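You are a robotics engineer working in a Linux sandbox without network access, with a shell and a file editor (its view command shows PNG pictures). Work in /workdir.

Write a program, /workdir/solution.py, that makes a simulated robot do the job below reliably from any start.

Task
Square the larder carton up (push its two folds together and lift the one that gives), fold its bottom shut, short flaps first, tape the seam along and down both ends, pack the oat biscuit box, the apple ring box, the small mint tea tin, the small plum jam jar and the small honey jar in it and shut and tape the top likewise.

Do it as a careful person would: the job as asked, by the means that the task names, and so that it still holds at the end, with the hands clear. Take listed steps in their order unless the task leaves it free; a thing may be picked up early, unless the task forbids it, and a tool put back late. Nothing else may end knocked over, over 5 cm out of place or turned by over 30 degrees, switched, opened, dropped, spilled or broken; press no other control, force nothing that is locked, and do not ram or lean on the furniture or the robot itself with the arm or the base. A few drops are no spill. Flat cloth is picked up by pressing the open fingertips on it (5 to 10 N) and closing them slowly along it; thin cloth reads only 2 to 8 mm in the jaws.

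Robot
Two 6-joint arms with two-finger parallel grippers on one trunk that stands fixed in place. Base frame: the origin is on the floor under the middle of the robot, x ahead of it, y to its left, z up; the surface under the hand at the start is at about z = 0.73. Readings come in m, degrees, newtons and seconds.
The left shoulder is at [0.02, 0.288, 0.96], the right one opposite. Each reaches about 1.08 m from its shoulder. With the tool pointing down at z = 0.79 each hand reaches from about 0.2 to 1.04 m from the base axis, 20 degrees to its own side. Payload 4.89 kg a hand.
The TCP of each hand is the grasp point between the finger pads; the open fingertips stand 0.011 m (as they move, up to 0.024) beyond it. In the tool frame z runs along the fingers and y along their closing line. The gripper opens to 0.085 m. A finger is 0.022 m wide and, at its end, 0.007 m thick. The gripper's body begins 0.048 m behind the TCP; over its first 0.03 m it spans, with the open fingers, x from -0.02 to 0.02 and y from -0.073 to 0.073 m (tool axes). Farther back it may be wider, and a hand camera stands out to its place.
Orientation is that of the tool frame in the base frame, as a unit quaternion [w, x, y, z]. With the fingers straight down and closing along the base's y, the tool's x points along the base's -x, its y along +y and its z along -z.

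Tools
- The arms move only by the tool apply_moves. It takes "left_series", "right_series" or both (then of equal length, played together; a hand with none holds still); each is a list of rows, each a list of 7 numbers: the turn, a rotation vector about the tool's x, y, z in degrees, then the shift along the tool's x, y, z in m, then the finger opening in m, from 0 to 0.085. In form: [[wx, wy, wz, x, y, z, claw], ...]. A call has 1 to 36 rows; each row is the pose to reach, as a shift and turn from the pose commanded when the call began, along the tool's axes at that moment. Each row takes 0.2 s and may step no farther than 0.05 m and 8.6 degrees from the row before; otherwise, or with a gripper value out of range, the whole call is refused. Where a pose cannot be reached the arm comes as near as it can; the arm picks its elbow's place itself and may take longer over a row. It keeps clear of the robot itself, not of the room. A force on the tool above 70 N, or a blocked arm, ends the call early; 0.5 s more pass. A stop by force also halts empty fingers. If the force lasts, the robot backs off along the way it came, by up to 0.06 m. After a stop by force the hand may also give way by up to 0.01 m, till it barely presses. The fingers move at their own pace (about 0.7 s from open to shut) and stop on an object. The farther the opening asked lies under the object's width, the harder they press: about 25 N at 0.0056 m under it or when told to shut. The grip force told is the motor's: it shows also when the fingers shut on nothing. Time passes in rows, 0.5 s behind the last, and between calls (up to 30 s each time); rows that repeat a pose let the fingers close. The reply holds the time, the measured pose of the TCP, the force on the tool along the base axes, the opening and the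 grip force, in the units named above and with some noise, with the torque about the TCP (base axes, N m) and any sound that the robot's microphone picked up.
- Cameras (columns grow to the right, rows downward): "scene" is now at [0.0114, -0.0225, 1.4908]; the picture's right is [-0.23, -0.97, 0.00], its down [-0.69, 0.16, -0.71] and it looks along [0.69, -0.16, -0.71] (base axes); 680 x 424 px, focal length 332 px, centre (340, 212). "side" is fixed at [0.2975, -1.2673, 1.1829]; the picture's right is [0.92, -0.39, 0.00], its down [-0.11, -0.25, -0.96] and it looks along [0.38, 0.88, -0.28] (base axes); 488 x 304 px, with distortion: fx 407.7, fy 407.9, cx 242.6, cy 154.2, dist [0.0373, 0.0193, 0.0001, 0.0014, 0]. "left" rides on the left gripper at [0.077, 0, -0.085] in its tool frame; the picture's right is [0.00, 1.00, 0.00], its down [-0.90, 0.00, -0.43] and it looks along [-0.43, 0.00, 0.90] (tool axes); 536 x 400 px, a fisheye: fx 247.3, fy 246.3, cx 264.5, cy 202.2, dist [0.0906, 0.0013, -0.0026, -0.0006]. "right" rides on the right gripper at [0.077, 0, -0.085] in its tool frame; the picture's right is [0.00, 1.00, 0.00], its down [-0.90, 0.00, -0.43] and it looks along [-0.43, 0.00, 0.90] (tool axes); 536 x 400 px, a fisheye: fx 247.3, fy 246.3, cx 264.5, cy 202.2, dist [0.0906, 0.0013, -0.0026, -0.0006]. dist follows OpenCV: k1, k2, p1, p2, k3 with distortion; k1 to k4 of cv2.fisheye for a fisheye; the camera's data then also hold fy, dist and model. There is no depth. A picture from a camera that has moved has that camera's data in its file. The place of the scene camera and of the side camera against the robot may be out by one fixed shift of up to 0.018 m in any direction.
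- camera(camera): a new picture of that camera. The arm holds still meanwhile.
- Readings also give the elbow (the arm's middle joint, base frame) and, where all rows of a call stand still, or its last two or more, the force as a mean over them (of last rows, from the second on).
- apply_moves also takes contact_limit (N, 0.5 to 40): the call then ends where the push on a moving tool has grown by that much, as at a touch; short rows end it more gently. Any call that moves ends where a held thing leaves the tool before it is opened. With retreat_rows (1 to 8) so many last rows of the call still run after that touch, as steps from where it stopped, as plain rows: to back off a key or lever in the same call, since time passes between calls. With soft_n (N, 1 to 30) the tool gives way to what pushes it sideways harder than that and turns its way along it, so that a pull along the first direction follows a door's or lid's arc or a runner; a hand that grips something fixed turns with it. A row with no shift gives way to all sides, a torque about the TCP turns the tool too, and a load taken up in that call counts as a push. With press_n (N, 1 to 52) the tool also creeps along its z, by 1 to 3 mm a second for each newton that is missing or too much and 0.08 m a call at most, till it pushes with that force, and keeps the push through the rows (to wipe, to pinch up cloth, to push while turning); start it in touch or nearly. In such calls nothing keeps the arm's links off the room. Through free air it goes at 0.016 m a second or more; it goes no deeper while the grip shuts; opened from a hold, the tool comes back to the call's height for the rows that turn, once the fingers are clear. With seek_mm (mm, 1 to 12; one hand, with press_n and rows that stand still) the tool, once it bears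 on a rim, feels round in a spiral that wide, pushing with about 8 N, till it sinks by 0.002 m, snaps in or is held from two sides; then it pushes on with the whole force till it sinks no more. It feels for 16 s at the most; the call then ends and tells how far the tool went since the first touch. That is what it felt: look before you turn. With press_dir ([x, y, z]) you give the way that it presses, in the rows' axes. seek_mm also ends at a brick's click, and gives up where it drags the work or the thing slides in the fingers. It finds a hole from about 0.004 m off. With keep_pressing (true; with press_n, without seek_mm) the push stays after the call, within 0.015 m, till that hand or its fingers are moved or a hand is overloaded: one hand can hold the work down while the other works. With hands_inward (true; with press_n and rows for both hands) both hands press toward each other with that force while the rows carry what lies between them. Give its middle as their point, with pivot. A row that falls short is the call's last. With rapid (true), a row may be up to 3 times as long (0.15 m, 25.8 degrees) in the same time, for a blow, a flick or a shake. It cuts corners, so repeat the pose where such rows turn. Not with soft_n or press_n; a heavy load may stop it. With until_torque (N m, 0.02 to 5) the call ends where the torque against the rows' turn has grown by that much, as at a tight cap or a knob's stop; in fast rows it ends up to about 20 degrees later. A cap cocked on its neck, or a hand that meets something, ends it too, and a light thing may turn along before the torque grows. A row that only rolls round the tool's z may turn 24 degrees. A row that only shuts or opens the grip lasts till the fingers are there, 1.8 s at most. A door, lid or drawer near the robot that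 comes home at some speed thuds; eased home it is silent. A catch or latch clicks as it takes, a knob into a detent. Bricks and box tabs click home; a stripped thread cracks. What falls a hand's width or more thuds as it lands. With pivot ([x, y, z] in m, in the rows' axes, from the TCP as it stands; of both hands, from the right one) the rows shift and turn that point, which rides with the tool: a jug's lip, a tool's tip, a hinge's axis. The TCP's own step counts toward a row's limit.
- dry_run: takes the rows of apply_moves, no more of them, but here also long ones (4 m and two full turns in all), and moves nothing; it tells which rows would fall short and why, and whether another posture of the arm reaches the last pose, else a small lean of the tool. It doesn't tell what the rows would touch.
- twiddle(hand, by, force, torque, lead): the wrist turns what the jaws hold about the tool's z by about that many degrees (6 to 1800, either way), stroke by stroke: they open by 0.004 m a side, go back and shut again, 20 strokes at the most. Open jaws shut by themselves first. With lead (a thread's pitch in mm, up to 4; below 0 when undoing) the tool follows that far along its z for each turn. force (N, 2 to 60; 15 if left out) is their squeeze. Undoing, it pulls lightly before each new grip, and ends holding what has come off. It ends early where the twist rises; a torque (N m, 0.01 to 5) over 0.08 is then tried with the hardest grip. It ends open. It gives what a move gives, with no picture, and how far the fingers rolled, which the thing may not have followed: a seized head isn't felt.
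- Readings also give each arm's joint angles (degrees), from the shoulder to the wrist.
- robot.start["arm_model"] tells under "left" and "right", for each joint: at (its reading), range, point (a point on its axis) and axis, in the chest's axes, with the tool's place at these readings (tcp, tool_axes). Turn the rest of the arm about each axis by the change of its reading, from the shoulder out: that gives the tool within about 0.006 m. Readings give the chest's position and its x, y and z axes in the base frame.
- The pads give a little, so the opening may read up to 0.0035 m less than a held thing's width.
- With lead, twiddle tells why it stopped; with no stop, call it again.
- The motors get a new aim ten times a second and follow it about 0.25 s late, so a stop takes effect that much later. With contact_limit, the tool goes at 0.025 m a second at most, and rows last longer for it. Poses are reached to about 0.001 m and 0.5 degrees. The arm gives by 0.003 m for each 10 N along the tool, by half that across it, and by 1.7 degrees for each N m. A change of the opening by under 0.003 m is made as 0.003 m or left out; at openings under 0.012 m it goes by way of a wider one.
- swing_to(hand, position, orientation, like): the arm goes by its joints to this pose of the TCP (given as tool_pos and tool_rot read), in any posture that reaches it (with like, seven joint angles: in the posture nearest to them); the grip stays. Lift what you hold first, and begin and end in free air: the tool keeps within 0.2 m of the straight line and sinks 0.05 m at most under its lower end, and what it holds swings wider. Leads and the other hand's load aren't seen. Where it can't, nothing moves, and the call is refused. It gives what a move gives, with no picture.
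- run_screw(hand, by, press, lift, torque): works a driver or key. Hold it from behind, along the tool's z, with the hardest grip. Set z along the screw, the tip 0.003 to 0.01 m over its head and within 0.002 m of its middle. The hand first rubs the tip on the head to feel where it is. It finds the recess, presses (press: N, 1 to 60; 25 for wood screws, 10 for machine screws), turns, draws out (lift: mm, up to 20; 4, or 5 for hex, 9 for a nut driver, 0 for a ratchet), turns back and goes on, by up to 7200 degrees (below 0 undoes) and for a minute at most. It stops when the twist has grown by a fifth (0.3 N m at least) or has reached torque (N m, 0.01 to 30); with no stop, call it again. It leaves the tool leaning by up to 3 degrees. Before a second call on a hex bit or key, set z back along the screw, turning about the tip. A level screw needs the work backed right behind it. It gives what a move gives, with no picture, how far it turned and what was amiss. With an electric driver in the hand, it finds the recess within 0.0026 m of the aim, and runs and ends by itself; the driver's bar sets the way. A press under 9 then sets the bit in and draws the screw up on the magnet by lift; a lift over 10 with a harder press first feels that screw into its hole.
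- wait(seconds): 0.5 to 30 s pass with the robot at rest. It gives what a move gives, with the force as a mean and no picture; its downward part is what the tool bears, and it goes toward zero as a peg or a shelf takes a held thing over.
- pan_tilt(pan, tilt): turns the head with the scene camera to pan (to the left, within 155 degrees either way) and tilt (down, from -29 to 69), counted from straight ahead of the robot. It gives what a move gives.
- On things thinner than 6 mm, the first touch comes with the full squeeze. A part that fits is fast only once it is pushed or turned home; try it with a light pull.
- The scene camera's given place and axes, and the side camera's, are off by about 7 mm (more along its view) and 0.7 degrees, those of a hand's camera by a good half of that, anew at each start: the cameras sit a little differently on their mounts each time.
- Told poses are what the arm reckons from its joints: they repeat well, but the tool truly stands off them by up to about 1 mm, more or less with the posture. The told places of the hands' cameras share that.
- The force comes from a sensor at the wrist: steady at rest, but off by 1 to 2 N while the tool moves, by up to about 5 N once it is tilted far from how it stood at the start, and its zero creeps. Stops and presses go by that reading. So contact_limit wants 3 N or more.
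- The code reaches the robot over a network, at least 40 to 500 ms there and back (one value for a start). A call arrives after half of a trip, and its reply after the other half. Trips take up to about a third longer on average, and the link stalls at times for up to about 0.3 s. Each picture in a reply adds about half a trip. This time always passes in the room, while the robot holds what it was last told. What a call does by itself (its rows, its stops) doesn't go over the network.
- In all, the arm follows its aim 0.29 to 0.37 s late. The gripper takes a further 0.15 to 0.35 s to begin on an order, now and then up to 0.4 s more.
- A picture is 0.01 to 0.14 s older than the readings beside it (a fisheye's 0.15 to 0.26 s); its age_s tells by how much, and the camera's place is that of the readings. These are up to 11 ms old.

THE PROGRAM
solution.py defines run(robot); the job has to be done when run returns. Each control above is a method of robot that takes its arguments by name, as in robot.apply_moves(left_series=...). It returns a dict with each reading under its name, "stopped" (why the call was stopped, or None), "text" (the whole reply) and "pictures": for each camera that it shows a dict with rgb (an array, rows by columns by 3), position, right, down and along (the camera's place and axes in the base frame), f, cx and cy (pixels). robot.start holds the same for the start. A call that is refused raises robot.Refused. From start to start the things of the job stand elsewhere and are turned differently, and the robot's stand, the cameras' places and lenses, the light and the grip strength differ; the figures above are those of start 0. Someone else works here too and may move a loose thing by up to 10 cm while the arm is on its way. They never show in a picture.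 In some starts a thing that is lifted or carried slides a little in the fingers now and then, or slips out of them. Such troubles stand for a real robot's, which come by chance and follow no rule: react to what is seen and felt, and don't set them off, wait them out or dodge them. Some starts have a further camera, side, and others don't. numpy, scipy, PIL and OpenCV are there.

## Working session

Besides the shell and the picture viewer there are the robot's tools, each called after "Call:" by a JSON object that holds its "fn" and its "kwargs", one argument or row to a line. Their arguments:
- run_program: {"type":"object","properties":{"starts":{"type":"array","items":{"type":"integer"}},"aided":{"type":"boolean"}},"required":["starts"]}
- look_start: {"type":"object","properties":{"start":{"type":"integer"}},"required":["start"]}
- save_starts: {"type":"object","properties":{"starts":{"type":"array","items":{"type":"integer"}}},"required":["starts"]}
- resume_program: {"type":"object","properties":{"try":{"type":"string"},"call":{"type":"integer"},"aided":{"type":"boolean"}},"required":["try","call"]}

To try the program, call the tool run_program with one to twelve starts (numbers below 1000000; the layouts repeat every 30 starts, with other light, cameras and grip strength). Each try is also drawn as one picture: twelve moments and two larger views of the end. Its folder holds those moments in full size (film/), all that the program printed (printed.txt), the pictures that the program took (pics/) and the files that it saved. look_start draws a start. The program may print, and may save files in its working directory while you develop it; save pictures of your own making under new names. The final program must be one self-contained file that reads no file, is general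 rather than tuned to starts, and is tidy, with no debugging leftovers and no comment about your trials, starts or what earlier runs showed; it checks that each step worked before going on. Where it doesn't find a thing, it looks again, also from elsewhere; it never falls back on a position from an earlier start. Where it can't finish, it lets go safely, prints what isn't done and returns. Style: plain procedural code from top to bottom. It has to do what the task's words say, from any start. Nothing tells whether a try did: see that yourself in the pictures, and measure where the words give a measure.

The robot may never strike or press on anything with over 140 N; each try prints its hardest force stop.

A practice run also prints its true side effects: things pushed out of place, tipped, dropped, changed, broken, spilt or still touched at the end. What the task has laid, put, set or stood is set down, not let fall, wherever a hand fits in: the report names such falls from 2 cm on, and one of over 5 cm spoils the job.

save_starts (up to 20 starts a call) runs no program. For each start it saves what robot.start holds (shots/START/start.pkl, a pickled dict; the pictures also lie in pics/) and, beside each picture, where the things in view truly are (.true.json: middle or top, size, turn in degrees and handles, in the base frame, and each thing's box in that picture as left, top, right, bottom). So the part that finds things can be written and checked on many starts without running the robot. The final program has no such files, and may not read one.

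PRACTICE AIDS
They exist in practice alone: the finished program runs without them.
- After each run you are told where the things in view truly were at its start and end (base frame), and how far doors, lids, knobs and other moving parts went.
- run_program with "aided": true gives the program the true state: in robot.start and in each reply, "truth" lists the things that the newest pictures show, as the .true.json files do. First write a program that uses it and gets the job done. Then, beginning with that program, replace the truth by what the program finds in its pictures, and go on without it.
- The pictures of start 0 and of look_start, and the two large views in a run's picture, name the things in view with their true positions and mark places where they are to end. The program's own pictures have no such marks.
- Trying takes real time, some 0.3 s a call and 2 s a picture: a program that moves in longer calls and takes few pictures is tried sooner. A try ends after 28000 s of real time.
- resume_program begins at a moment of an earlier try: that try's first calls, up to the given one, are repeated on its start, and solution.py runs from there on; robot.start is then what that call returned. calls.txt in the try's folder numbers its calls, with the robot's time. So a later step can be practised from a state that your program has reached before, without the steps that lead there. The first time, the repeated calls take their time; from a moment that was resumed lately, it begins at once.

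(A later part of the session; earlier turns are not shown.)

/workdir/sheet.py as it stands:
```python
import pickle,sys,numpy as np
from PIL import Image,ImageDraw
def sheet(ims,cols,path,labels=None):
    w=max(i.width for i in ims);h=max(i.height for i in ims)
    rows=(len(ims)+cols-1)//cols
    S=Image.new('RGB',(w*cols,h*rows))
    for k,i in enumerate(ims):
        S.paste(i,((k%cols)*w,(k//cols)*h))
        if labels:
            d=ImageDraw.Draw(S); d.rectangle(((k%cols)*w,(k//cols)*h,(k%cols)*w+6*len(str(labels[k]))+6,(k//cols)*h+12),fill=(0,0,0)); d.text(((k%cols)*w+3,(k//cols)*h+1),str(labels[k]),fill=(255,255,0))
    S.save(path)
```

View /tmp/sh0.png

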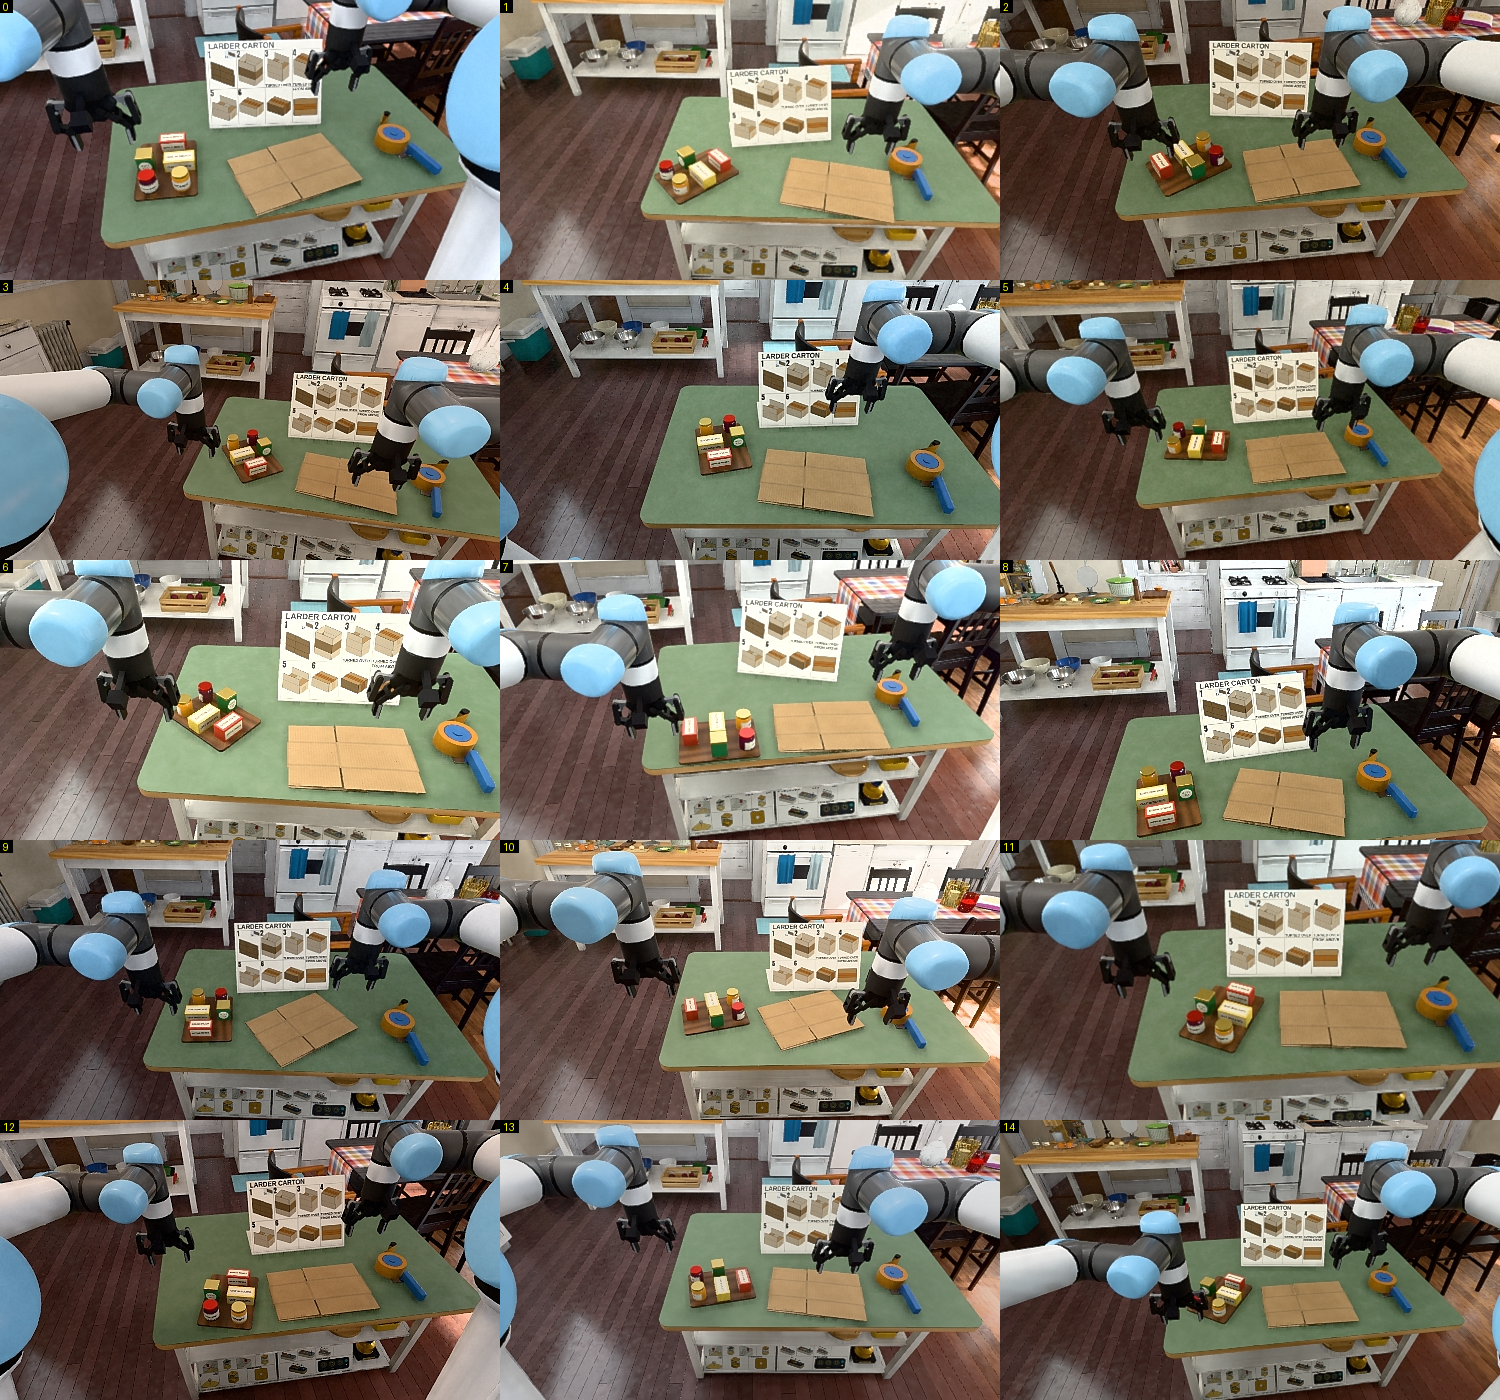

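View /tmp/sh15.png

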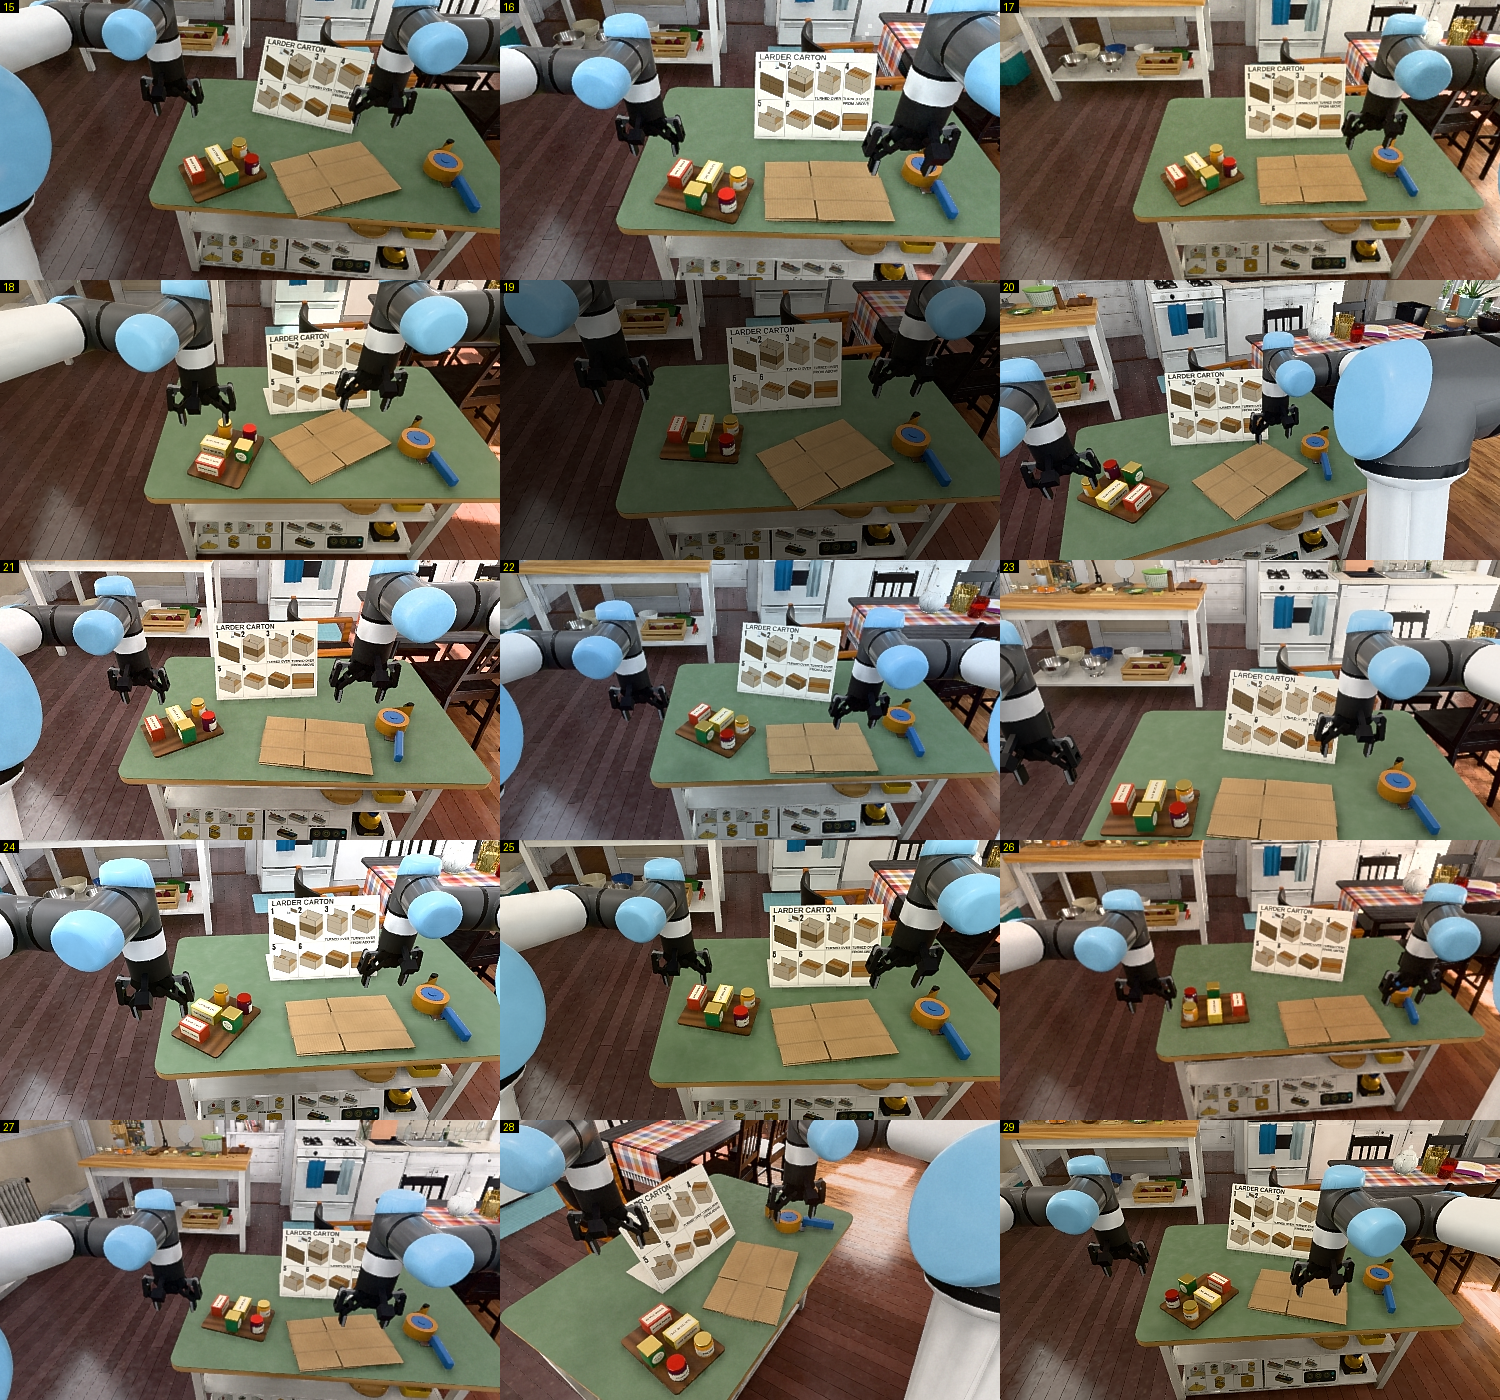

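```bash
cd /workdir; cat > tru.py <<'E'
import pickle,json,numpy as np
def load(k):
    s=pickle.load(open(f'/workdir/shots/{k}/start.pkl','rb'))
    T={}
    for c in s['pictures']:
        for t in json.load(open(f'/workdir/shots/{k}/pics/000_{c}.true.json'))['things']: T[t['name']]=t
    return s,T
E
python3 -c "
from tru import *
names={}
for k in range(30):
    s,T=load(k)
    for n in T: names.setdefault(n,[]).append((k,T[n]))
    b=T.get('larder carton back wall')
    print(k,len(s['pictures']),b['centre'],round(np.degrees(np.arctan2(-b['axis'][1],-b['axis'][0]))),b['now'],[(n[:12],T[n]['centre'],T[n]['yaw']) for n in T if 'carton' not in n and not any(w in n for w in ['jam','tea','apple','oat'])], s['left_tool_pos'],s['right_tool_pos'])
for n,v in names.items():
    print(n,len(v),v[0])
"
```

```text
0 4 [0.748, -0.411, 0.741] 10 178.0 [('small honey ', [0.736, 0.018, 0.771], -95.0)] [0.5458, 0.1313, 1.0895] [0.6436, -0.3709, 1.0842]
1 4 [0.799, -0.344, 0.741] -13 178.0 [('small honey ', [0.774, 0.271, 0.771], -139.0)] [0.3858, 0.6187, 1.005] [0.6352, -0.2635, 1.0407]
2 4 [0.783, -0.344, 0.741] 5 178.0 [('small honey ', [0.914, 0.065, 0.771], 29.0), ('larder goods', [0.829, 0.121, 0.735], 29.0)] [0.5766, 0.1661, 1.0172] [0.5685, -0.2436, 1.0239]Traceback (most recent call last):
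  File "<string>", line 8, in <module>
    print(k,len(s['pictures']),b['centre'],round(np.degrees(np.arctan2(-b['axis'][1],-b['axis'][0]))),b['now'],[(n[:12],T[n]['centre'],T[n]['yaw']) for n in T if 'carton' not in n and not any(w in n for w in ['jam','tea','apple','oat'])], s['left_tool_pos'],s['right_tool_pos'])
                               ~^^^^^^^^^^
TypeError: 'NoneType' object is not subscriptable
```

```bash
cd /workdir; python3 -c "
from tru import *
names={}
for k in range(30):
    s,T=load(k)
    for n in T: names.setdefault(n,[]).append((k,T[n]))
    i=T.get('larder carton inside')
    print(k,len(s['pictures']),i['top'],i['yaw'],[(n[:12],T[n]['centre'],T[n]['yaw']) for n in T if 'carton' not in n and not any(w in n for w in ['jam','tea','apple','oat'])])
for n,v in names.items():
    print(n,len(v),v[0])
    print('    ',set(tuple(t.get('size',[])) for k,t in v), set(t.get('now') for k,t in v))
"
```

```text
0 4 [0.678, -0.272, 0.808] -80.0 [('small honey ', [0.736, 0.018, 0.771], -95.0)]
1 4 [0.789, -0.188, 0.808] -103.0 [('small honey ', [0.774, 0.271, 0.771], -139.0)]
2 4 [0.725, -0.199, 0.808] -85.0 [('small honey ', [0.914, 0.065, 0.771], 29.0), ('larder goods', [0.829, 0.121, 0.735], 29.0)]
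3 4 [0.822, -0.153, 0.808] -99.0 [('small honey ', [0.97, 0.254, 0.771], 124.0), ('larder goods', [0.922, 0.164, 0.735], 124.0)]
4 4 [0.618, -0.143, 0.808] -100.0 [('small honey ', [0.891, 0.177, 0.771], 103.0)]
5 4 [0.745, -0.235, 0.808] -90.0 [('small honey ', [0.884, 0.172, 0.771], 170.0)]
6 4 [0.695, -0.135, 0.808] -90.0 [('small honey ', [0.901, 0.32, 0.771], 142.0)]
7 4 [0.818, -0.302, 0.808] -95.0 [('small honey ', [0.877, -0.086, 0.771], 1.0), ('larder goods', [0.828, 0.003, 0.735], 1.0)]
8 4 [0.797, -0.162, 0.808] -109.0 [('small honey ', [0.941, 0.199, 0.771], 98.0)]
9 4 [0.711, -0.137, 0.808] -57.0 [('small honey ', [0.906, 0.247, 0.771], 94.0), ('larder goods', [0.819, 0.193, 0.735], 94.0)]
10 4 [0.799, -0.215, 0.808] -71.0 [('small honey ', [0.958, 0.043, 0.771], 14.0)]
11 4 [0.742, -0.254, 0.808] -96.0 [('small honey ', [0.708, 0.028, 0.771], -116.0), ('blue tape gu', [0.756, -0.663, 0.759], -6.0), ('larder goods', [0.81, 0.031, 0.735], -116.0)]
12 4 [0.695, -0.285, 0.808] -90.0 [('small honey ', [0.642, -0.044, 0.771], -105.0), ('larder goods', [0.741, -0.02, 0.735], -105.0)]
13 4 [0.714, -0.172, 0.808] -99.0 [('small honey ', [0.713, 0.21, 0.771], -168.0), ('larder goods', [0.779, 0.132, 0.735], -168.0)]
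14 4 [0.778, -0.259, 0.808] -92.0 [('small honey ', [0.799, 0.037, 0.771], -123.0), ('larder goods', [0.9, 0.028, 0.735], -123.0)]
15 4 [0.725, -0.15, 0.808] -67.0 [('small honey ', [0.87, 0.126, 0.771], 32.0), ('larder goods', [0.781, 0.177, 0.735], 32.0)]
16 4 [0.745, -0.135, 0.808] -90.0 [('small honey ', [0.793, 0.055, 0.771], -16.0), ('larder goods', [0.772, 0.155, 0.735], -16.0)]
17 4 [0.795, -0.185, 0.808] -90.0 [('small honey ', [0.947, 0.078, 0.771], 32.0)]
18 4 [0.752, -0.237, 0.808] -60.0 [('small honey ', [0.861, 0.102, 0.771], 69.0), ('larder goods', [0.76, 0.089, 0.735], 69.0)]
19 4 [0.674, -0.238, 0.808] -65.0 [('small honey ', [0.891, 0.01, 0.771], -9.0), ('blue tape gu', [0.757, -0.596, 0.759], 1.0)]
20 4 [0.76, -0.286, 0.808] -68.0 [('small honey ', [0.933, 0.21, 0.771], 135.0)]
21 4 [0.811, -0.122, 0.808] -98.0 [('small honey ', [0.995, 0.224, 0.771], 31.0), ('larder goods', [0.907, 0.277, 0.735], 31.0)]
22 4 [0.776, -0.213, 0.808] -92.0 [('small honey ', [0.91, -0.014, 0.771], -34.0)]
23 4 [0.767, -0.014, 0.808] -98.0 [('small honey ', [0.841, 0.181, 0.771], -1.0), ('larder goods', [0.795, 0.272, 0.735], -1.0)]
24 4 [0.745, -0.285, 0.808] -90.0 [('small honey ', [0.93, 0.047, 0.771], 53.0)]
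25 4 [0.665, -0.206, 0.808] -85.0 [('small honey ', [0.844, -0.002, 0.771], -14.0), ('larder goods', [0.82, 0.097, 0.735], -14.0)]
26 4 [0.813, -0.317, 0.808] -89.0 [('small honey ', [0.906, 0.135, 0.771], -178.0)]
27 4 [0.732, -0.198, 0.808] -81.0 [('small honey ', [0.905, 0.029, 0.771], -14.0)]
28 4 [0.684, -0.207, 0.808] -30.0 [('small honey ', [0.507, 0.003, 0.771], -53.0), ('larder goods', [0.55, 0.095, 0.735], -53.0)]
29 4 [0.802, -0.177, 0.808] -109.0 [('small honey ', [0.722, 0.156, 0.771], -132.0), ('larder goods', [0.821, 0.132, 0.735], -132.0)]
larder carton 29 (0, {'name': 'larder carton', 'centre': [0.722, -0.264, 0.732], 'size': [0.22, 0.101, 0.004], 'yaw': -80.0, 'tilt': 0, 'foot_top_z': [0.73, 0.733]})
     {(0.22, 0.101, 0.004)} {None}
oat biscuit box 30 (0, {'name': 'oat biscuit box', 'centre': [0.826, 0.016, 0.761], 'size': [0.095, 0.05, 0.042], 'yaw': -95.0, 'tilt': 0, 'foot_top_z': [0.74, 0.782], 'box': [228, 156, 249, 176]})
     {(0.095, 0.05, 0.042)} {None}
larder carton inside 30 (0, {'name': 'larder carton inside', 'top': [0.678, -0.272, 0.808], 'size': [0.208, 0.138], 'yaw': -80.0})
     {(0.208, 0.138)} {None}
apple ring box 30 (0, {'name': 'apple ring box', 'centre': [0.918, 0.03, 0.765], 'size': [0.085, 0.045, 0.05], 'yaw': -95.0, 'tilt': 0, 'foot_top_z': [0.74, 0.79], 'box': [251, 151, 270, 171]})
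     {(0.085, 0.045, 0.05)} {None}
small mint tea tin 30 (0, {'name': 'small mint tea tin', 'centre': [0.835, 0.12, 0.774], 'size': [0.051, 0.051, 0.068], 'yaw': -95.0, 'tilt': 0, 'foot_top_z': [0.74, 0.808], 'box': [222, 145, 239, 165]})
     {(0.051, 0.051, 0.068)} {None}
small plum jam jar 30 (0, {'name': 'small plum jam jar', 'centre': [0.744, 0.114, 0.771], 'size': [0.052, 0.052, 0.062], 'yaw': -95.0, 'tilt': 0, 'foot_top_z': [0.74, 0.802], 'box': [201, 149, 215, 169]})
     {(0.052, 0.052, 0.062)} {None}
small honey jar 30 (0, {'name': 'small honey jar', 'centre': [0.736, 0.018, 0.771], 'size': [0.052, 0.052, 0.062], 'yaw': -95.0, 'tilt': 0, 'foot_top_z': [0.74, 0.802], 'box': [207, 156, 222, 177]})
     {(0.052, 0.052, 0.062)} {None}
larder carton back bottom flap 30 (0, {'name': 'larder carton back bottom flap', 'centre': [0.661, -0.427, 0.741], 'handles': [[0.638, -0.467, 0.741]], 'moves': 'turns', 'axis': [0.18, -0.98, 0.0], 'pivot': [0.699, -0.42, 0.741], 'now': 0.0, 'shut_open': [90.0, 0.0], 'box': [211, 211, 285, 253]})
     {()} {0.0}
larder carton back wall 26 (0, {'name': 'larder carton back wall', 'centre': [0.748, -0.411, 0.741], 'moves': 'turns', 'axis': [-0.98, -0.18, 0.0], 'pivot': [0.768, -0.519, 0.739], 'now': 178.0, 'shut_open': [90.0, 0.0], 'box': [235, 202, 319, 244]})
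     {()} {178.0}
larder carton right bottom flap 27 (0, {'name': 'larder carton right bottom flap', 'centre': [0.671, -0.461, 0.734], 'handles': [[0.638, -0.442, 0.734]], 'moves': 'turns', 'axis': [-0.18, 0.98, -0.03], 'pivot': [0.709, -0.454, 0.734], 'now': -0.0, 'shut_open': [90.0, 0.0], 'box': [227, 230, 286, 253]})
     {()} {-0.0}
larder carton front bottom flap 30 (0, {'name': 'larder carton front bottom flap', 'centre': [0.635, -0.279, 0.732], 'handles': [[0.599, -0.249, 0.732]], 'moves': 'turns', 'axis': [-0.18, 0.98, 0.0], 'pivot': [0.672, -0.273, 0.732], 'now': 0.0, 'shut_open': [90.0, 0.0], 'box': [186, 202, 227, 231]})
     {()} {0.0, 0.1}
larder carton left bottom flap 29 (0, {'name': 'larder carton left bottom flap', 'centre': [0.632, -0.244, 0.738], 'handles': [[0.607, -0.273, 0.739]], 'moves': 'turns', 'axis': [0.18, -0.98, 0.03], 'pivot': [0.67, -0.237, 0.738], 'now': 0.0, 'shut_open': [90.0, 0.0], 'box': [188, 196, 235, 218]})
     {()} {0.0}
larder carton right wall 14 (0, {'name': 'larder carton right wall', 'centre': [0.755, -0.446, 0.734], 'moves': 'turns', 'axis': [-0.98, -0.18, 0.0], 'pivot': [0.741, -0.372, 0.733], 'now': 2.0, 'shut_open': [90.0, 0.0], 'box': [286, 233, 318, 245]})
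     {()} {2.0}
larder carton left wall 27 (0, {'name': 'larder carton left wall', 'centre': [0.716, -0.229, 0.738], 'moves': 'turns', 'axis': [-0.98, -0.18, 0.0], 'pivot': [0.729, -0.303, 0.739], 'now': 2.0, 'shut_open': [90.0, 0.0], 'box': [210, 190, 264, 211]})
     {()} {2.0}
larder carton back top flap 22 (0, {'name': 'larder carton back top flap', 'centre': [0.836, -0.396, 0.741], 'handles': [[0.865, -0.39, 0.741]], 'moves': 'turns', 'axis': [-0.18, 0.98, 0.0], 'pivot': [0.798, -0.402, 0.741], 'now': 0.0, 'shut_open': [90.0, 0.0], 'box': [267, 198, 340, 232]})
     {()} {0.0}
larder carton right top flap 10 (0, {'name': 'larder carton right top flap', 'centre': [0.838, -0.431, 0.734], 'handles': [[0.868, -0.426, 0.734]], 'moves': 'turns', 'axis': [0.18, -0.98, 0.03], 'pivot': [0.801, -0.438, 0.734], 'now': -0.0, 'shut_open': [90.0, 0.0], 'box': [318, 225, 339, 233]})
     {()} {-0.0}
larder goods board 16 (2, {'name': 'larder goods board', 'centre': [0.829, 0.121, 0.735], 'size': [0.19, 0.26, 0.01], 'yaw': 29.0, 'tilt': 0, 'foot_top_z': [0.73, 0.74], 'box': [64, 215, 210, 301]})
     {(0.19, 0.26, 0.01)} {None}
larder carton left top flap 6 (2, {'name': 'larder carton left top flap', 'centre': [0.851, -0.152, 0.738], 'handles': [[0.88, -0.149, 0.738]], 'moves': 'turns', 'axis': [-0.09, 1.0, -0.03], 'pivot': [0.813, -0.155, 0.738], 'now': 0.0, 'shut_open': [90.0, 0.0], 'box': [196, 181, 247, 209]})
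     {()} {0.0}
larder carton front top flap 9 (2, {'name': 'larder carton front top flap', 'centre': [0.858, -0.186, 0.732], 'handles': [[0.887, -0.184, 0.732]], 'moves': 'turns', 'axis': [0.09, -1.0, 0.0], 'pivot': [0.82, -0.19, 0.732], 'now': 0.0, 'shut_open': [90.0, 0.0], 'box': [201, 207, 221, 211]})
     {()} {0.0}
blue tape gun 2 (11, {'name': 'blue tape gun', 'centre': [0.756, -0.663, 0.759], 'size': [0.307, 0.125, 0.058], 'yaw': -6.0, 'tilt': 0, 'foot_top_z': [0.73, 0.788], 'handles': [[0.662, -0.67, 0.759]], 'box': [292, 140, 355, 169]})
     {(0.307, 0.125, 0.058)} {None}
```

```bash
cd /workdir; cat > lib.py <<'E'
import numpy as np, cv2
from scipy.spatial.transform import Rotation as Rot, Slerp
A = np.array
UP = A([0., 0., 1.])
S = {}

def unit(v):
    v = A(v, float); return v / np.linalg.norm(v)

def rot(axis, deg):
    return Rot.from_rotvec(unit(axis) * np.radians(deg)).as_matrix()

def quat_to_mat(q):
    return Rot.from_quat([q[1], q[2], q[3], q[0]]).as_matrix()

def mat_to_quat(R):
    x, y, z, w = Rot.from_matrix(R).as_quat(); return [float(w), float(x), float(y), float(z)]

def frame(z, x):
    z = unit(z); x = unit(A(x, float) - z * np.dot(x, z)); return np.column_stack([x, np.cross(z, x), z])

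def measured(h, r=None):
    r = r or S['r']
    return A(r[h + '_tool_pos'], float), quat_to_mat(r[h + '_tool_rot'])

def init(robot):
    S['robot'] = robot; S['r'] = robot.start
    for h in ('left', 'right'):
        p, R = measured(h)
        S[h] = [p, R, min(0.085, S['r'][h + '_width'])]

def densify(start, way, step, turn):
    """way: list of dicts hand->(p,R,w); returns the same with small steps"""
    out = []; cur = dict(start)
    for tgt in way:
        n = 1
        for h, (p, R, w) in tgt.items():
            p0, R0, _ = cur[h]
            n = max(n, int(np.ceil(np.linalg.norm(p - p0) / step - 1e-6)), int(np.ceil(np.degrees(Rot.from_matrix(R0.T @ R).magnitude()) / turn - 1e-6)))
        for i in range(1, n + 1):
            row = dict(cur); t = i / n
            for h, (p, R, w) in tgt.items():
                p0, R0, w0 = cur[h]
                row[h] = (p0 + t * (p - p0), R0 @ Rot.from_rotvec(t * Rot.from_matrix(R0.T @ R).as_rotvec()).as_matrix(), w)
            out.append(row)
        cur = out[-1]
    return out

def play(way, step=0.04, turn=8.0, hold=0, **opts):
    hands = [h for h in ('left', 'right') if any(h in t for t in way)]
    last = {h: tuple(S[h]) for h in hands}; full = []
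    for t in way:
        for h in t:
            p, R, w = t[h]
            last[h] = (last[h][0] if p is None else A(p, float), last[h][1] if R is None else R, last[h][2] if w is None else w)
        full.append(dict(last))
    rows = densify({h: tuple(S[h]) for h in hands}, full, step, turn)
    rows += [rows[-1]] * hold
    for i in range(0, len(rows), 36):
        part = rows[i:i + 36]; args = {}
        for h in hands:
            p0, R0, _ = S[h]
            args[h + '_series'] = [[*map(float, np.degrees(Rot.from_matrix(R0.T @ q[h][1]).as_rotvec())), *map(float, R0.T @ (q[h][0] - p0)), float(q[h][2])] for q in part]
        r = S['r'] = S['robot'].apply_moves(**args, **opts)
        for h in hands:
            S[h] = list(part[-1][h])
            p, R = measured(h)
            if r['stopped'] or opts.get('press_n') or opts.get('soft_n') or np.linalg.norm(p - S[h][0]) > 0.015:
                if not r['stopped']: print('off', h, np.round(p - S[h][0], 4))
                S[h][0], S[h][1] = p, R
        if r['stopped']:
            print('stopped:', r['stopped']); break
    return r

def go(h, p=None, R=None, w=None, **o):
    return play([{h: (p, R, w)}], **o)

def swing(h, p, R, **o):
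    r = S['r'] = S['robot'].swing_to(hand=h, position=[float(v) for v in p], orientation=mat_to_quat(R), **o)
    S[h][0], S[h][1] = measured(h)
    return r

def shot(cam):
    r = S['robot'].camera(camera=cam)
    S['shot'] = r
    return r['pictures'][cam]

def truth(r=None):
    r = r or S['shot']
    t = r['truth']
    return {x['name']: x for x in (t['things'] if isinstance(t, dict) else t)}

CAM_POS = A([0.077, 0, -0.085]); CAM_ALONG = unit([-0.43, 0, 0.903])
def look_pose(eye, target, back):
    """tool pose with the camera at eye, looking at target; back = the side of the tool on which the camera sits"""
    a = unit(A(target) - eye); C = frame(a, back); Ct = frame(CAM_ALONG, [1, 0, 0])
    R = C @ Ct.T
    return A(eye) - R @ CAM_POS, R

def down(yaw):
    return rot(UP, yaw) @ A([[-1., 0, 0], [0, 1, 0], [0, 0, -1]])
E
cat > solution.py <<'E'
import sys, os
sys.path.insert(0, '/workdir')
from lib import *

def run(robot):
    print(os.getcwd(), os.listdir('.'))
    init(robot)
    print(robot.start.keys())
    g = A([0.756, -0.663, 0.759])
    r = go('right', [0.76, -0.66, 0.90], down(0))
    print(r['text']); print(r.keys(), r['pictures'].keys())
    shot('right')
    print(S['shot']['text'])
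    for eye, tgt, back in [(g + [0.08, 0, 0.17], g + [0.08, 0, 0], [-1, 0, 0]),
                           (g + [0.08, 0.13, 0.12], g + [0.08, 0, 0], [0, 1, 1]),
                           (g + [0.08, 0, 0.22], g + [0.08, 0, 0], [-1, 0, 0]),
                           (g + [0.06, -0.13, 0.12], g + [0.06, 0, 0], [0, -1, 1]),
                           (g + [-0.04, -0.12, 0.10], g + [0.03, 0, 0], [0, -1, 1]),
                           (g + [-0.08, 0, 0.17], g + [-0.03, 0, 0], [-1, 0, 0]),
                           (g + [-0.06, 0.13, 0.10], g + [0.0, 0, 0], [0, 1, 1]),
                           ([0.80, -0.25, 1.0], [1.05, -0.25, 0.85], [0, 0, 1])]:
        p, R = look_pose(A(eye), tgt, back)
        print(np.round(p, 3))
        go('right', S['right'][0] + [0, 0, 0.08])
        try:
            swing('right', p + [0, 0, 0.08], R)
        except robot.Refused as e:
            print('refused', e); continue
        go('right', p, R, hold=2)
        shot('right')
    print(truth().get('blue tape gun'))
E
```

```text
(no output)
```

Call:
{"fn": "run_program", "kwargs": {
  "starts": [11],
  "aided": true
}}

```text
start 11: the program ran to its end; ended at 38 s after 26 calls; force stops 0; side effects: none; picture: runs/003_start11/film.png
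truly, at the start (base frame, m): larder carton middle [0.787, -0.259, 0.732], turned -96.0 degrees; oat biscuit box middle [0.791, -0.007, 0.761], turned -116.0 degrees; larder carton inside top [0.742, -0.254, 0.808], turned -96.0 degrees; apple ring box middle [0.882, -0.027, 0.765], turned -116.0 degrees; small mint tea tin middle [0.837, 0.087, 0.774], turned -116.0 degrees; small plum jam jar middle [0.751, 0.114, 0.771], turned -116.0 degrees; small honey jar middle [0.708, 0.028, 0.771], turned -116.0 degrees; larder carton back bottom flap middle [0.682, -0.398, 0.741], turned to 0.0 degrees (shut 90.0, open 0.0); larder carton right bottom flap middle [0.682, -0.434, 0.734], turned to -0.0 degrees (shut 90.0, open 0.0); larder carton back wall middle [0.77, -0.408, 0.741], turned to 178.0 degrees (shut 90.0, open 0.0); larder carton back top flap middle [0.859, -0.418, 0.741], turned to 0.0 degrees (shut 90.0, open 0.0); larder carton front bottom flap middle [0.698, -0.249, 0.732], turned to 0.0 degrees (shut 90.0, open 0.0); larder carton left bottom flap middle [0.706, -0.215, 0.738], turned to 0.0 degrees (shut 90.0, open 0.0); blue tape gun middle [0.756, -0.663, 0.759], turned -6.0 degrees; larder carton left wall middle [0.791, -0.224, 0.738], turned to 2.0 degrees (shut 90.0, open 0.0); larder goods board middle [0.81, 0.031, 0.735], turned -116.0 degrees
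truly, at the end (base frame, m): larder carton middle [0.787, -0.259, 0.732], turned -96.0 degrees; oat biscuit box middle [0.791, -0.007, 0.761], turned -116.0 degrees; larder carton inside top [0.742, -0.254, 0.808], turned -96.0 degrees; apple ring box middle [0.882, -0.027, 0.765], turned -116.0 degrees; small mint tea tin middle [0.837, 0.087, 0.774], turned -116.0 degrees; small plum jam jar middle [0.751, 0.114, 0.771], turned -116.0 degrees; small honey jar middle [0.708, 0.028, 0.771], turned -116.0 degrees; larder carton left top flap middle [0.875, -0.233, 0.738], turned to 0.0 degrees (shut 90.0, open 0.0); larder carton front top flap middle [0.875, -0.269, 0.732], turned to 0.0 degrees (shut 90.0, open 0.0); larder carton left wall middle [0.791, -0.224, 0.738], turned to 2.0 degrees (shut 90.0, open 0.0); larder carton back top flap middle [0.859, -0.418, 0.741], turned to 0.0 degrees (shut 90.0, open 0.0); leaflet middle [1.104, -0.198, 0.863], turned -93.0 degrees; larder carton left bottom flap middle [0.706, -0.215, 0.738], turned to 0.0 degrees (shut 90.0, open 0.0); larder carton front bottom flap middle [0.698, -0.249, 0.732], turned to 0.0 degrees (shut 90.0, open 0.0); larder carton back wall middle [0.77, -0.408, 0.741], turned to 178.0 degrees (shut 90.0, open 0.0); larder carton back bottom flap middle [0.682, -0.398, 0.741], turned to 0.0 degrees (shut 90.0, open 0.0)
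truly, parts that move: larder carton back bottom flap turns from 90 (shut) to 0 (open) degrees: 0 at the start, 0 to 0 on the way, 0 at the end; larder carton right bottom flap turns from 90 (shut) to 0 (open) degrees: -0 at the start, -0 to -0 on the way, -0 at the end; larder carton back wall turns from 90 (shut) to 0 (open) degrees: 178 at the start, 178 to 178 on the way, 178 at the end; larder carton back top flap turns from 90 (shut) to 0 (open) degrees: 0 at the start, 0 to 0 on the way, 0 at the end; larder carton front bottom flap turns from 90 (shut) to 0 (open) degrees: 0 at the start, 0 to 0 on the way, 0 at the end; larder carton left bottom flap turns from 90 (shut) to 0 (open) degrees: 0 at the start, 0 to 0 on the way, 0 at the end; larder carton left wall turns from 90 (shut) to 0 (open) degrees: 2 at the start, 2 to 2 on the way, 2 at the end; larder carton front top flap turns from 90 (shut) to 0 (open) degrees: 0 at the start, 0 to 0 on the way, 0 at the end
/workdir/runs/003_start11 ['.link', 'solution.py', 'printed.txt', 'pics']
dict_keys(['stopped', 'text', 'time_s', 'left_tool_pos', 'left_tool_rot', 'left_contact_force', 'left_wrist_torque', 'left_width', 'left_grip_force', 'left_joint angles', 'left_elbow', 'right_tool_pos', 'right_tool_rot', 'right_contact_force', 'right_wrist_torque', 'right_width', 'right_grip_force', 'right_joint angles', 'right_elbow', 'chest position', 'chest axes', 'head pan, tilt', 'truth', 'pictures', 'arm_model'])
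time_s: 2.2
left_tool_pos: [0.6069, 0.1898, 1.0163]
left_tool_rot: [0.0, 0.0, 1.0, 0.0]
left_contact_force: [0.3, 0.0, 0.0]
left_wrist_torque: [-0.01, 0.05, -0.02]
left_width: 0.0851
left_grip_force: 0.1
left_joint angles: [9.8, 14.0, 0.0, 92.9, 106.9, 90.0, 9.8]
left_elbow: [0.1599, 0.3961, 1.372]
right_tool_pos: [0.7601, -0.6597, 0.8998]
right_tool_rot: [0.0, 0.0, 1.0, 0.001]
right_contact_force: [-0.1, -0.2, 1.1]
right_wrist_torque: [0.03, 0.02, 0.0]
right_width: 0.0851
right_grip_force: 0.1
right_joint angles: [-29.4, 38.7, 0.0, 73.7, 112.3, 89.9, -29.4]
right_elbow: [0.2952, -0.5441, 1.2918]
right joints allow a turn about the tool's z of: [200.0, -140.0]
chest position: [0.0001, 0.0001, 0.9598]
chest axes: [[1.0, -0.0001, 0.0001], [0.0001, 1.0, -0.0001], [-0.0001, 0.0001, 1.0]]
head pan, tilt: [-2.9, 43.1]
dict_keys(['stopped', 'text', 'time_s', 'left_tool_pos', 'left_tool_rot', 'left_contact_force', 'left_wrist_torque', 'left_width', 'left_grip_force', 'left_joint angles', 'left_elbow', 'right_tool_pos', 'right_tool_rot', 'right_contact_force', 'right_wrist_torque', 'right_width', 'right_grip_force', 'right_joint angles', 'right_elbow', "right joints allow a turn about the tool's z of", 'chest position', 'chest axes', 'head pan, tilt', 'truth', 'pictures']) dict_keys([])
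taken
[ 0.869 -0.663  0.819]
refused it found no way there; nothing moved
[ 0.836 -0.591  0.78 ]
refused it found no way there; nothing moved
[ 0.869 -0.663  0.869]
refused it found no way there; nothing moved
[ 0.816 -0.735  0.78 ]
refused it found no way there; nothing moved
[ 0.732 -0.7    0.781]
off right [-0.0004  0.0004 -0.0568]
[ 0.739 -0.663  0.833]
[ 0.705 -0.616  0.78 ]
[ 0.877 -0.25   0.915]
None
```

```bash
cd /workdir; ls -R runs/003_start11; cat runs/003_start11/calls.txt | cut -c1-250
```

```text
runs/003_start11:
calls.txt
film
film.png
pics
printed.txt
solution.py

runs/003_start11/film:
00_0s.png
01_5s.png
02_5s.png
03_12s.png
04_12s.png
05_20s.png
06_20s.png
07_27s.png
08_27s.png
09_36s.png
10_36s.png
11_38s.png

runs/003_start11/pics:
000_left.json
000_left.png
000_right.json
000_right.png
000_scene.json
000_scene.png
000_side.json
000_side.png
002_right.json
002_right.png
016_right.json
016_right.png
021_right.json
021_right.png
026_right.json
026_right.png
031_right.json
031_right.png
1 2.2 s apply_moves
2 2.4 s camera
3 3.7 s apply_moves
4 5.1 s apply_moves
5 6.5 s apply_moves
6 7.9 s apply_moves
7 9.2 s apply_moves
8 12.4 s swing_to
9 14.0 s apply_moves
10 14.1 s camera
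11 15.7 s apply_moves
12 19.8 s swing_to
13 21.6 s apply_moves
14 21.8 s camera
15 23.1 s apply_moves
16 27.4 s swing_to
17 29.2 s apply_moves
18 29.4 s camera
19 30.7 s apply_moves
20 35.9 s swing_to
21 37.6 s apply_moves
22 37.8 s camera
```

View /workdir/runs/003_start11/film.png

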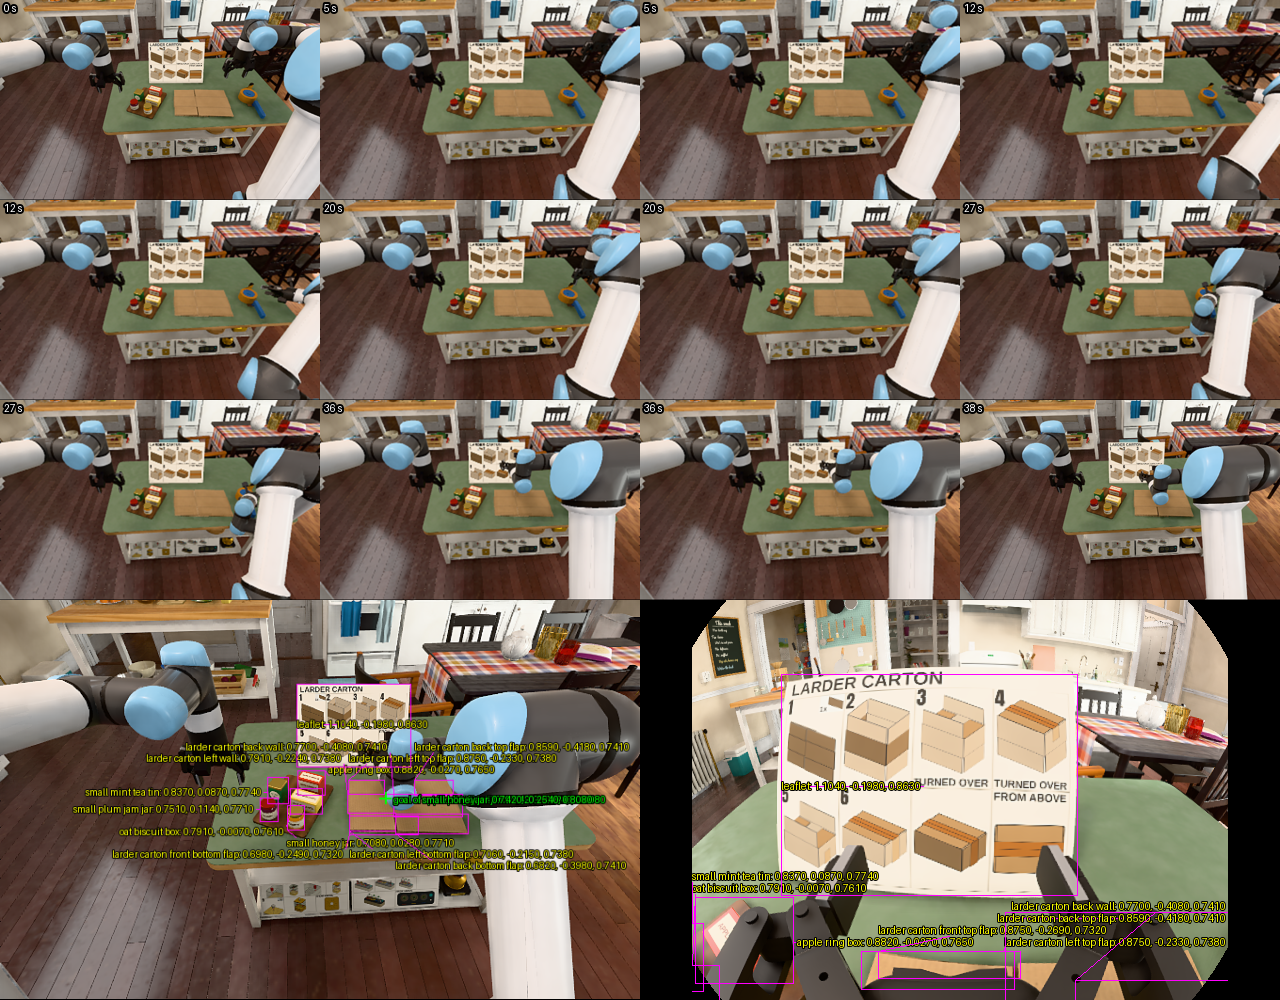

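```bash
cd /workdir; cat > show.py <<'E'
import sys,glob,os
from sheet import *
# usage: show.py run cols scale pattern...
run=sorted(glob.glob(f'/workdir/runs/{sys.argv[1]}*'))[-1]
cols=int(sys.argv[2]); sc=float(sys.argv[3])
fs=[]
for pat in sys.argv[4:] or ['*']:
    fs+=sorted(glob.glob(f'{run}/pics/{pat}.png'))
if len(sys.argv)<=4: fs=[f for f in fs if not os.path.basename(f).startswith('000')]
fs=sorted(set(fs))
ims=[Image.open(f).convert('RGB') for f in fs]
ims=[i.resize((int(i.width*sc),int(i.height*sc)),Image.LANCZOS) for i in ims]
sheet(ims,cols,'/tmp/v.png',[os.path.basename(f)[:-4] for f in fs]); print(len(fs))
E
python3 show.py 003 2 1.8 002* 016* 021* 026*; cp /tmp/v.png /tmp/v1.png;  python3 show.py 003 1 2.5 031*
```

```text
4
1
```

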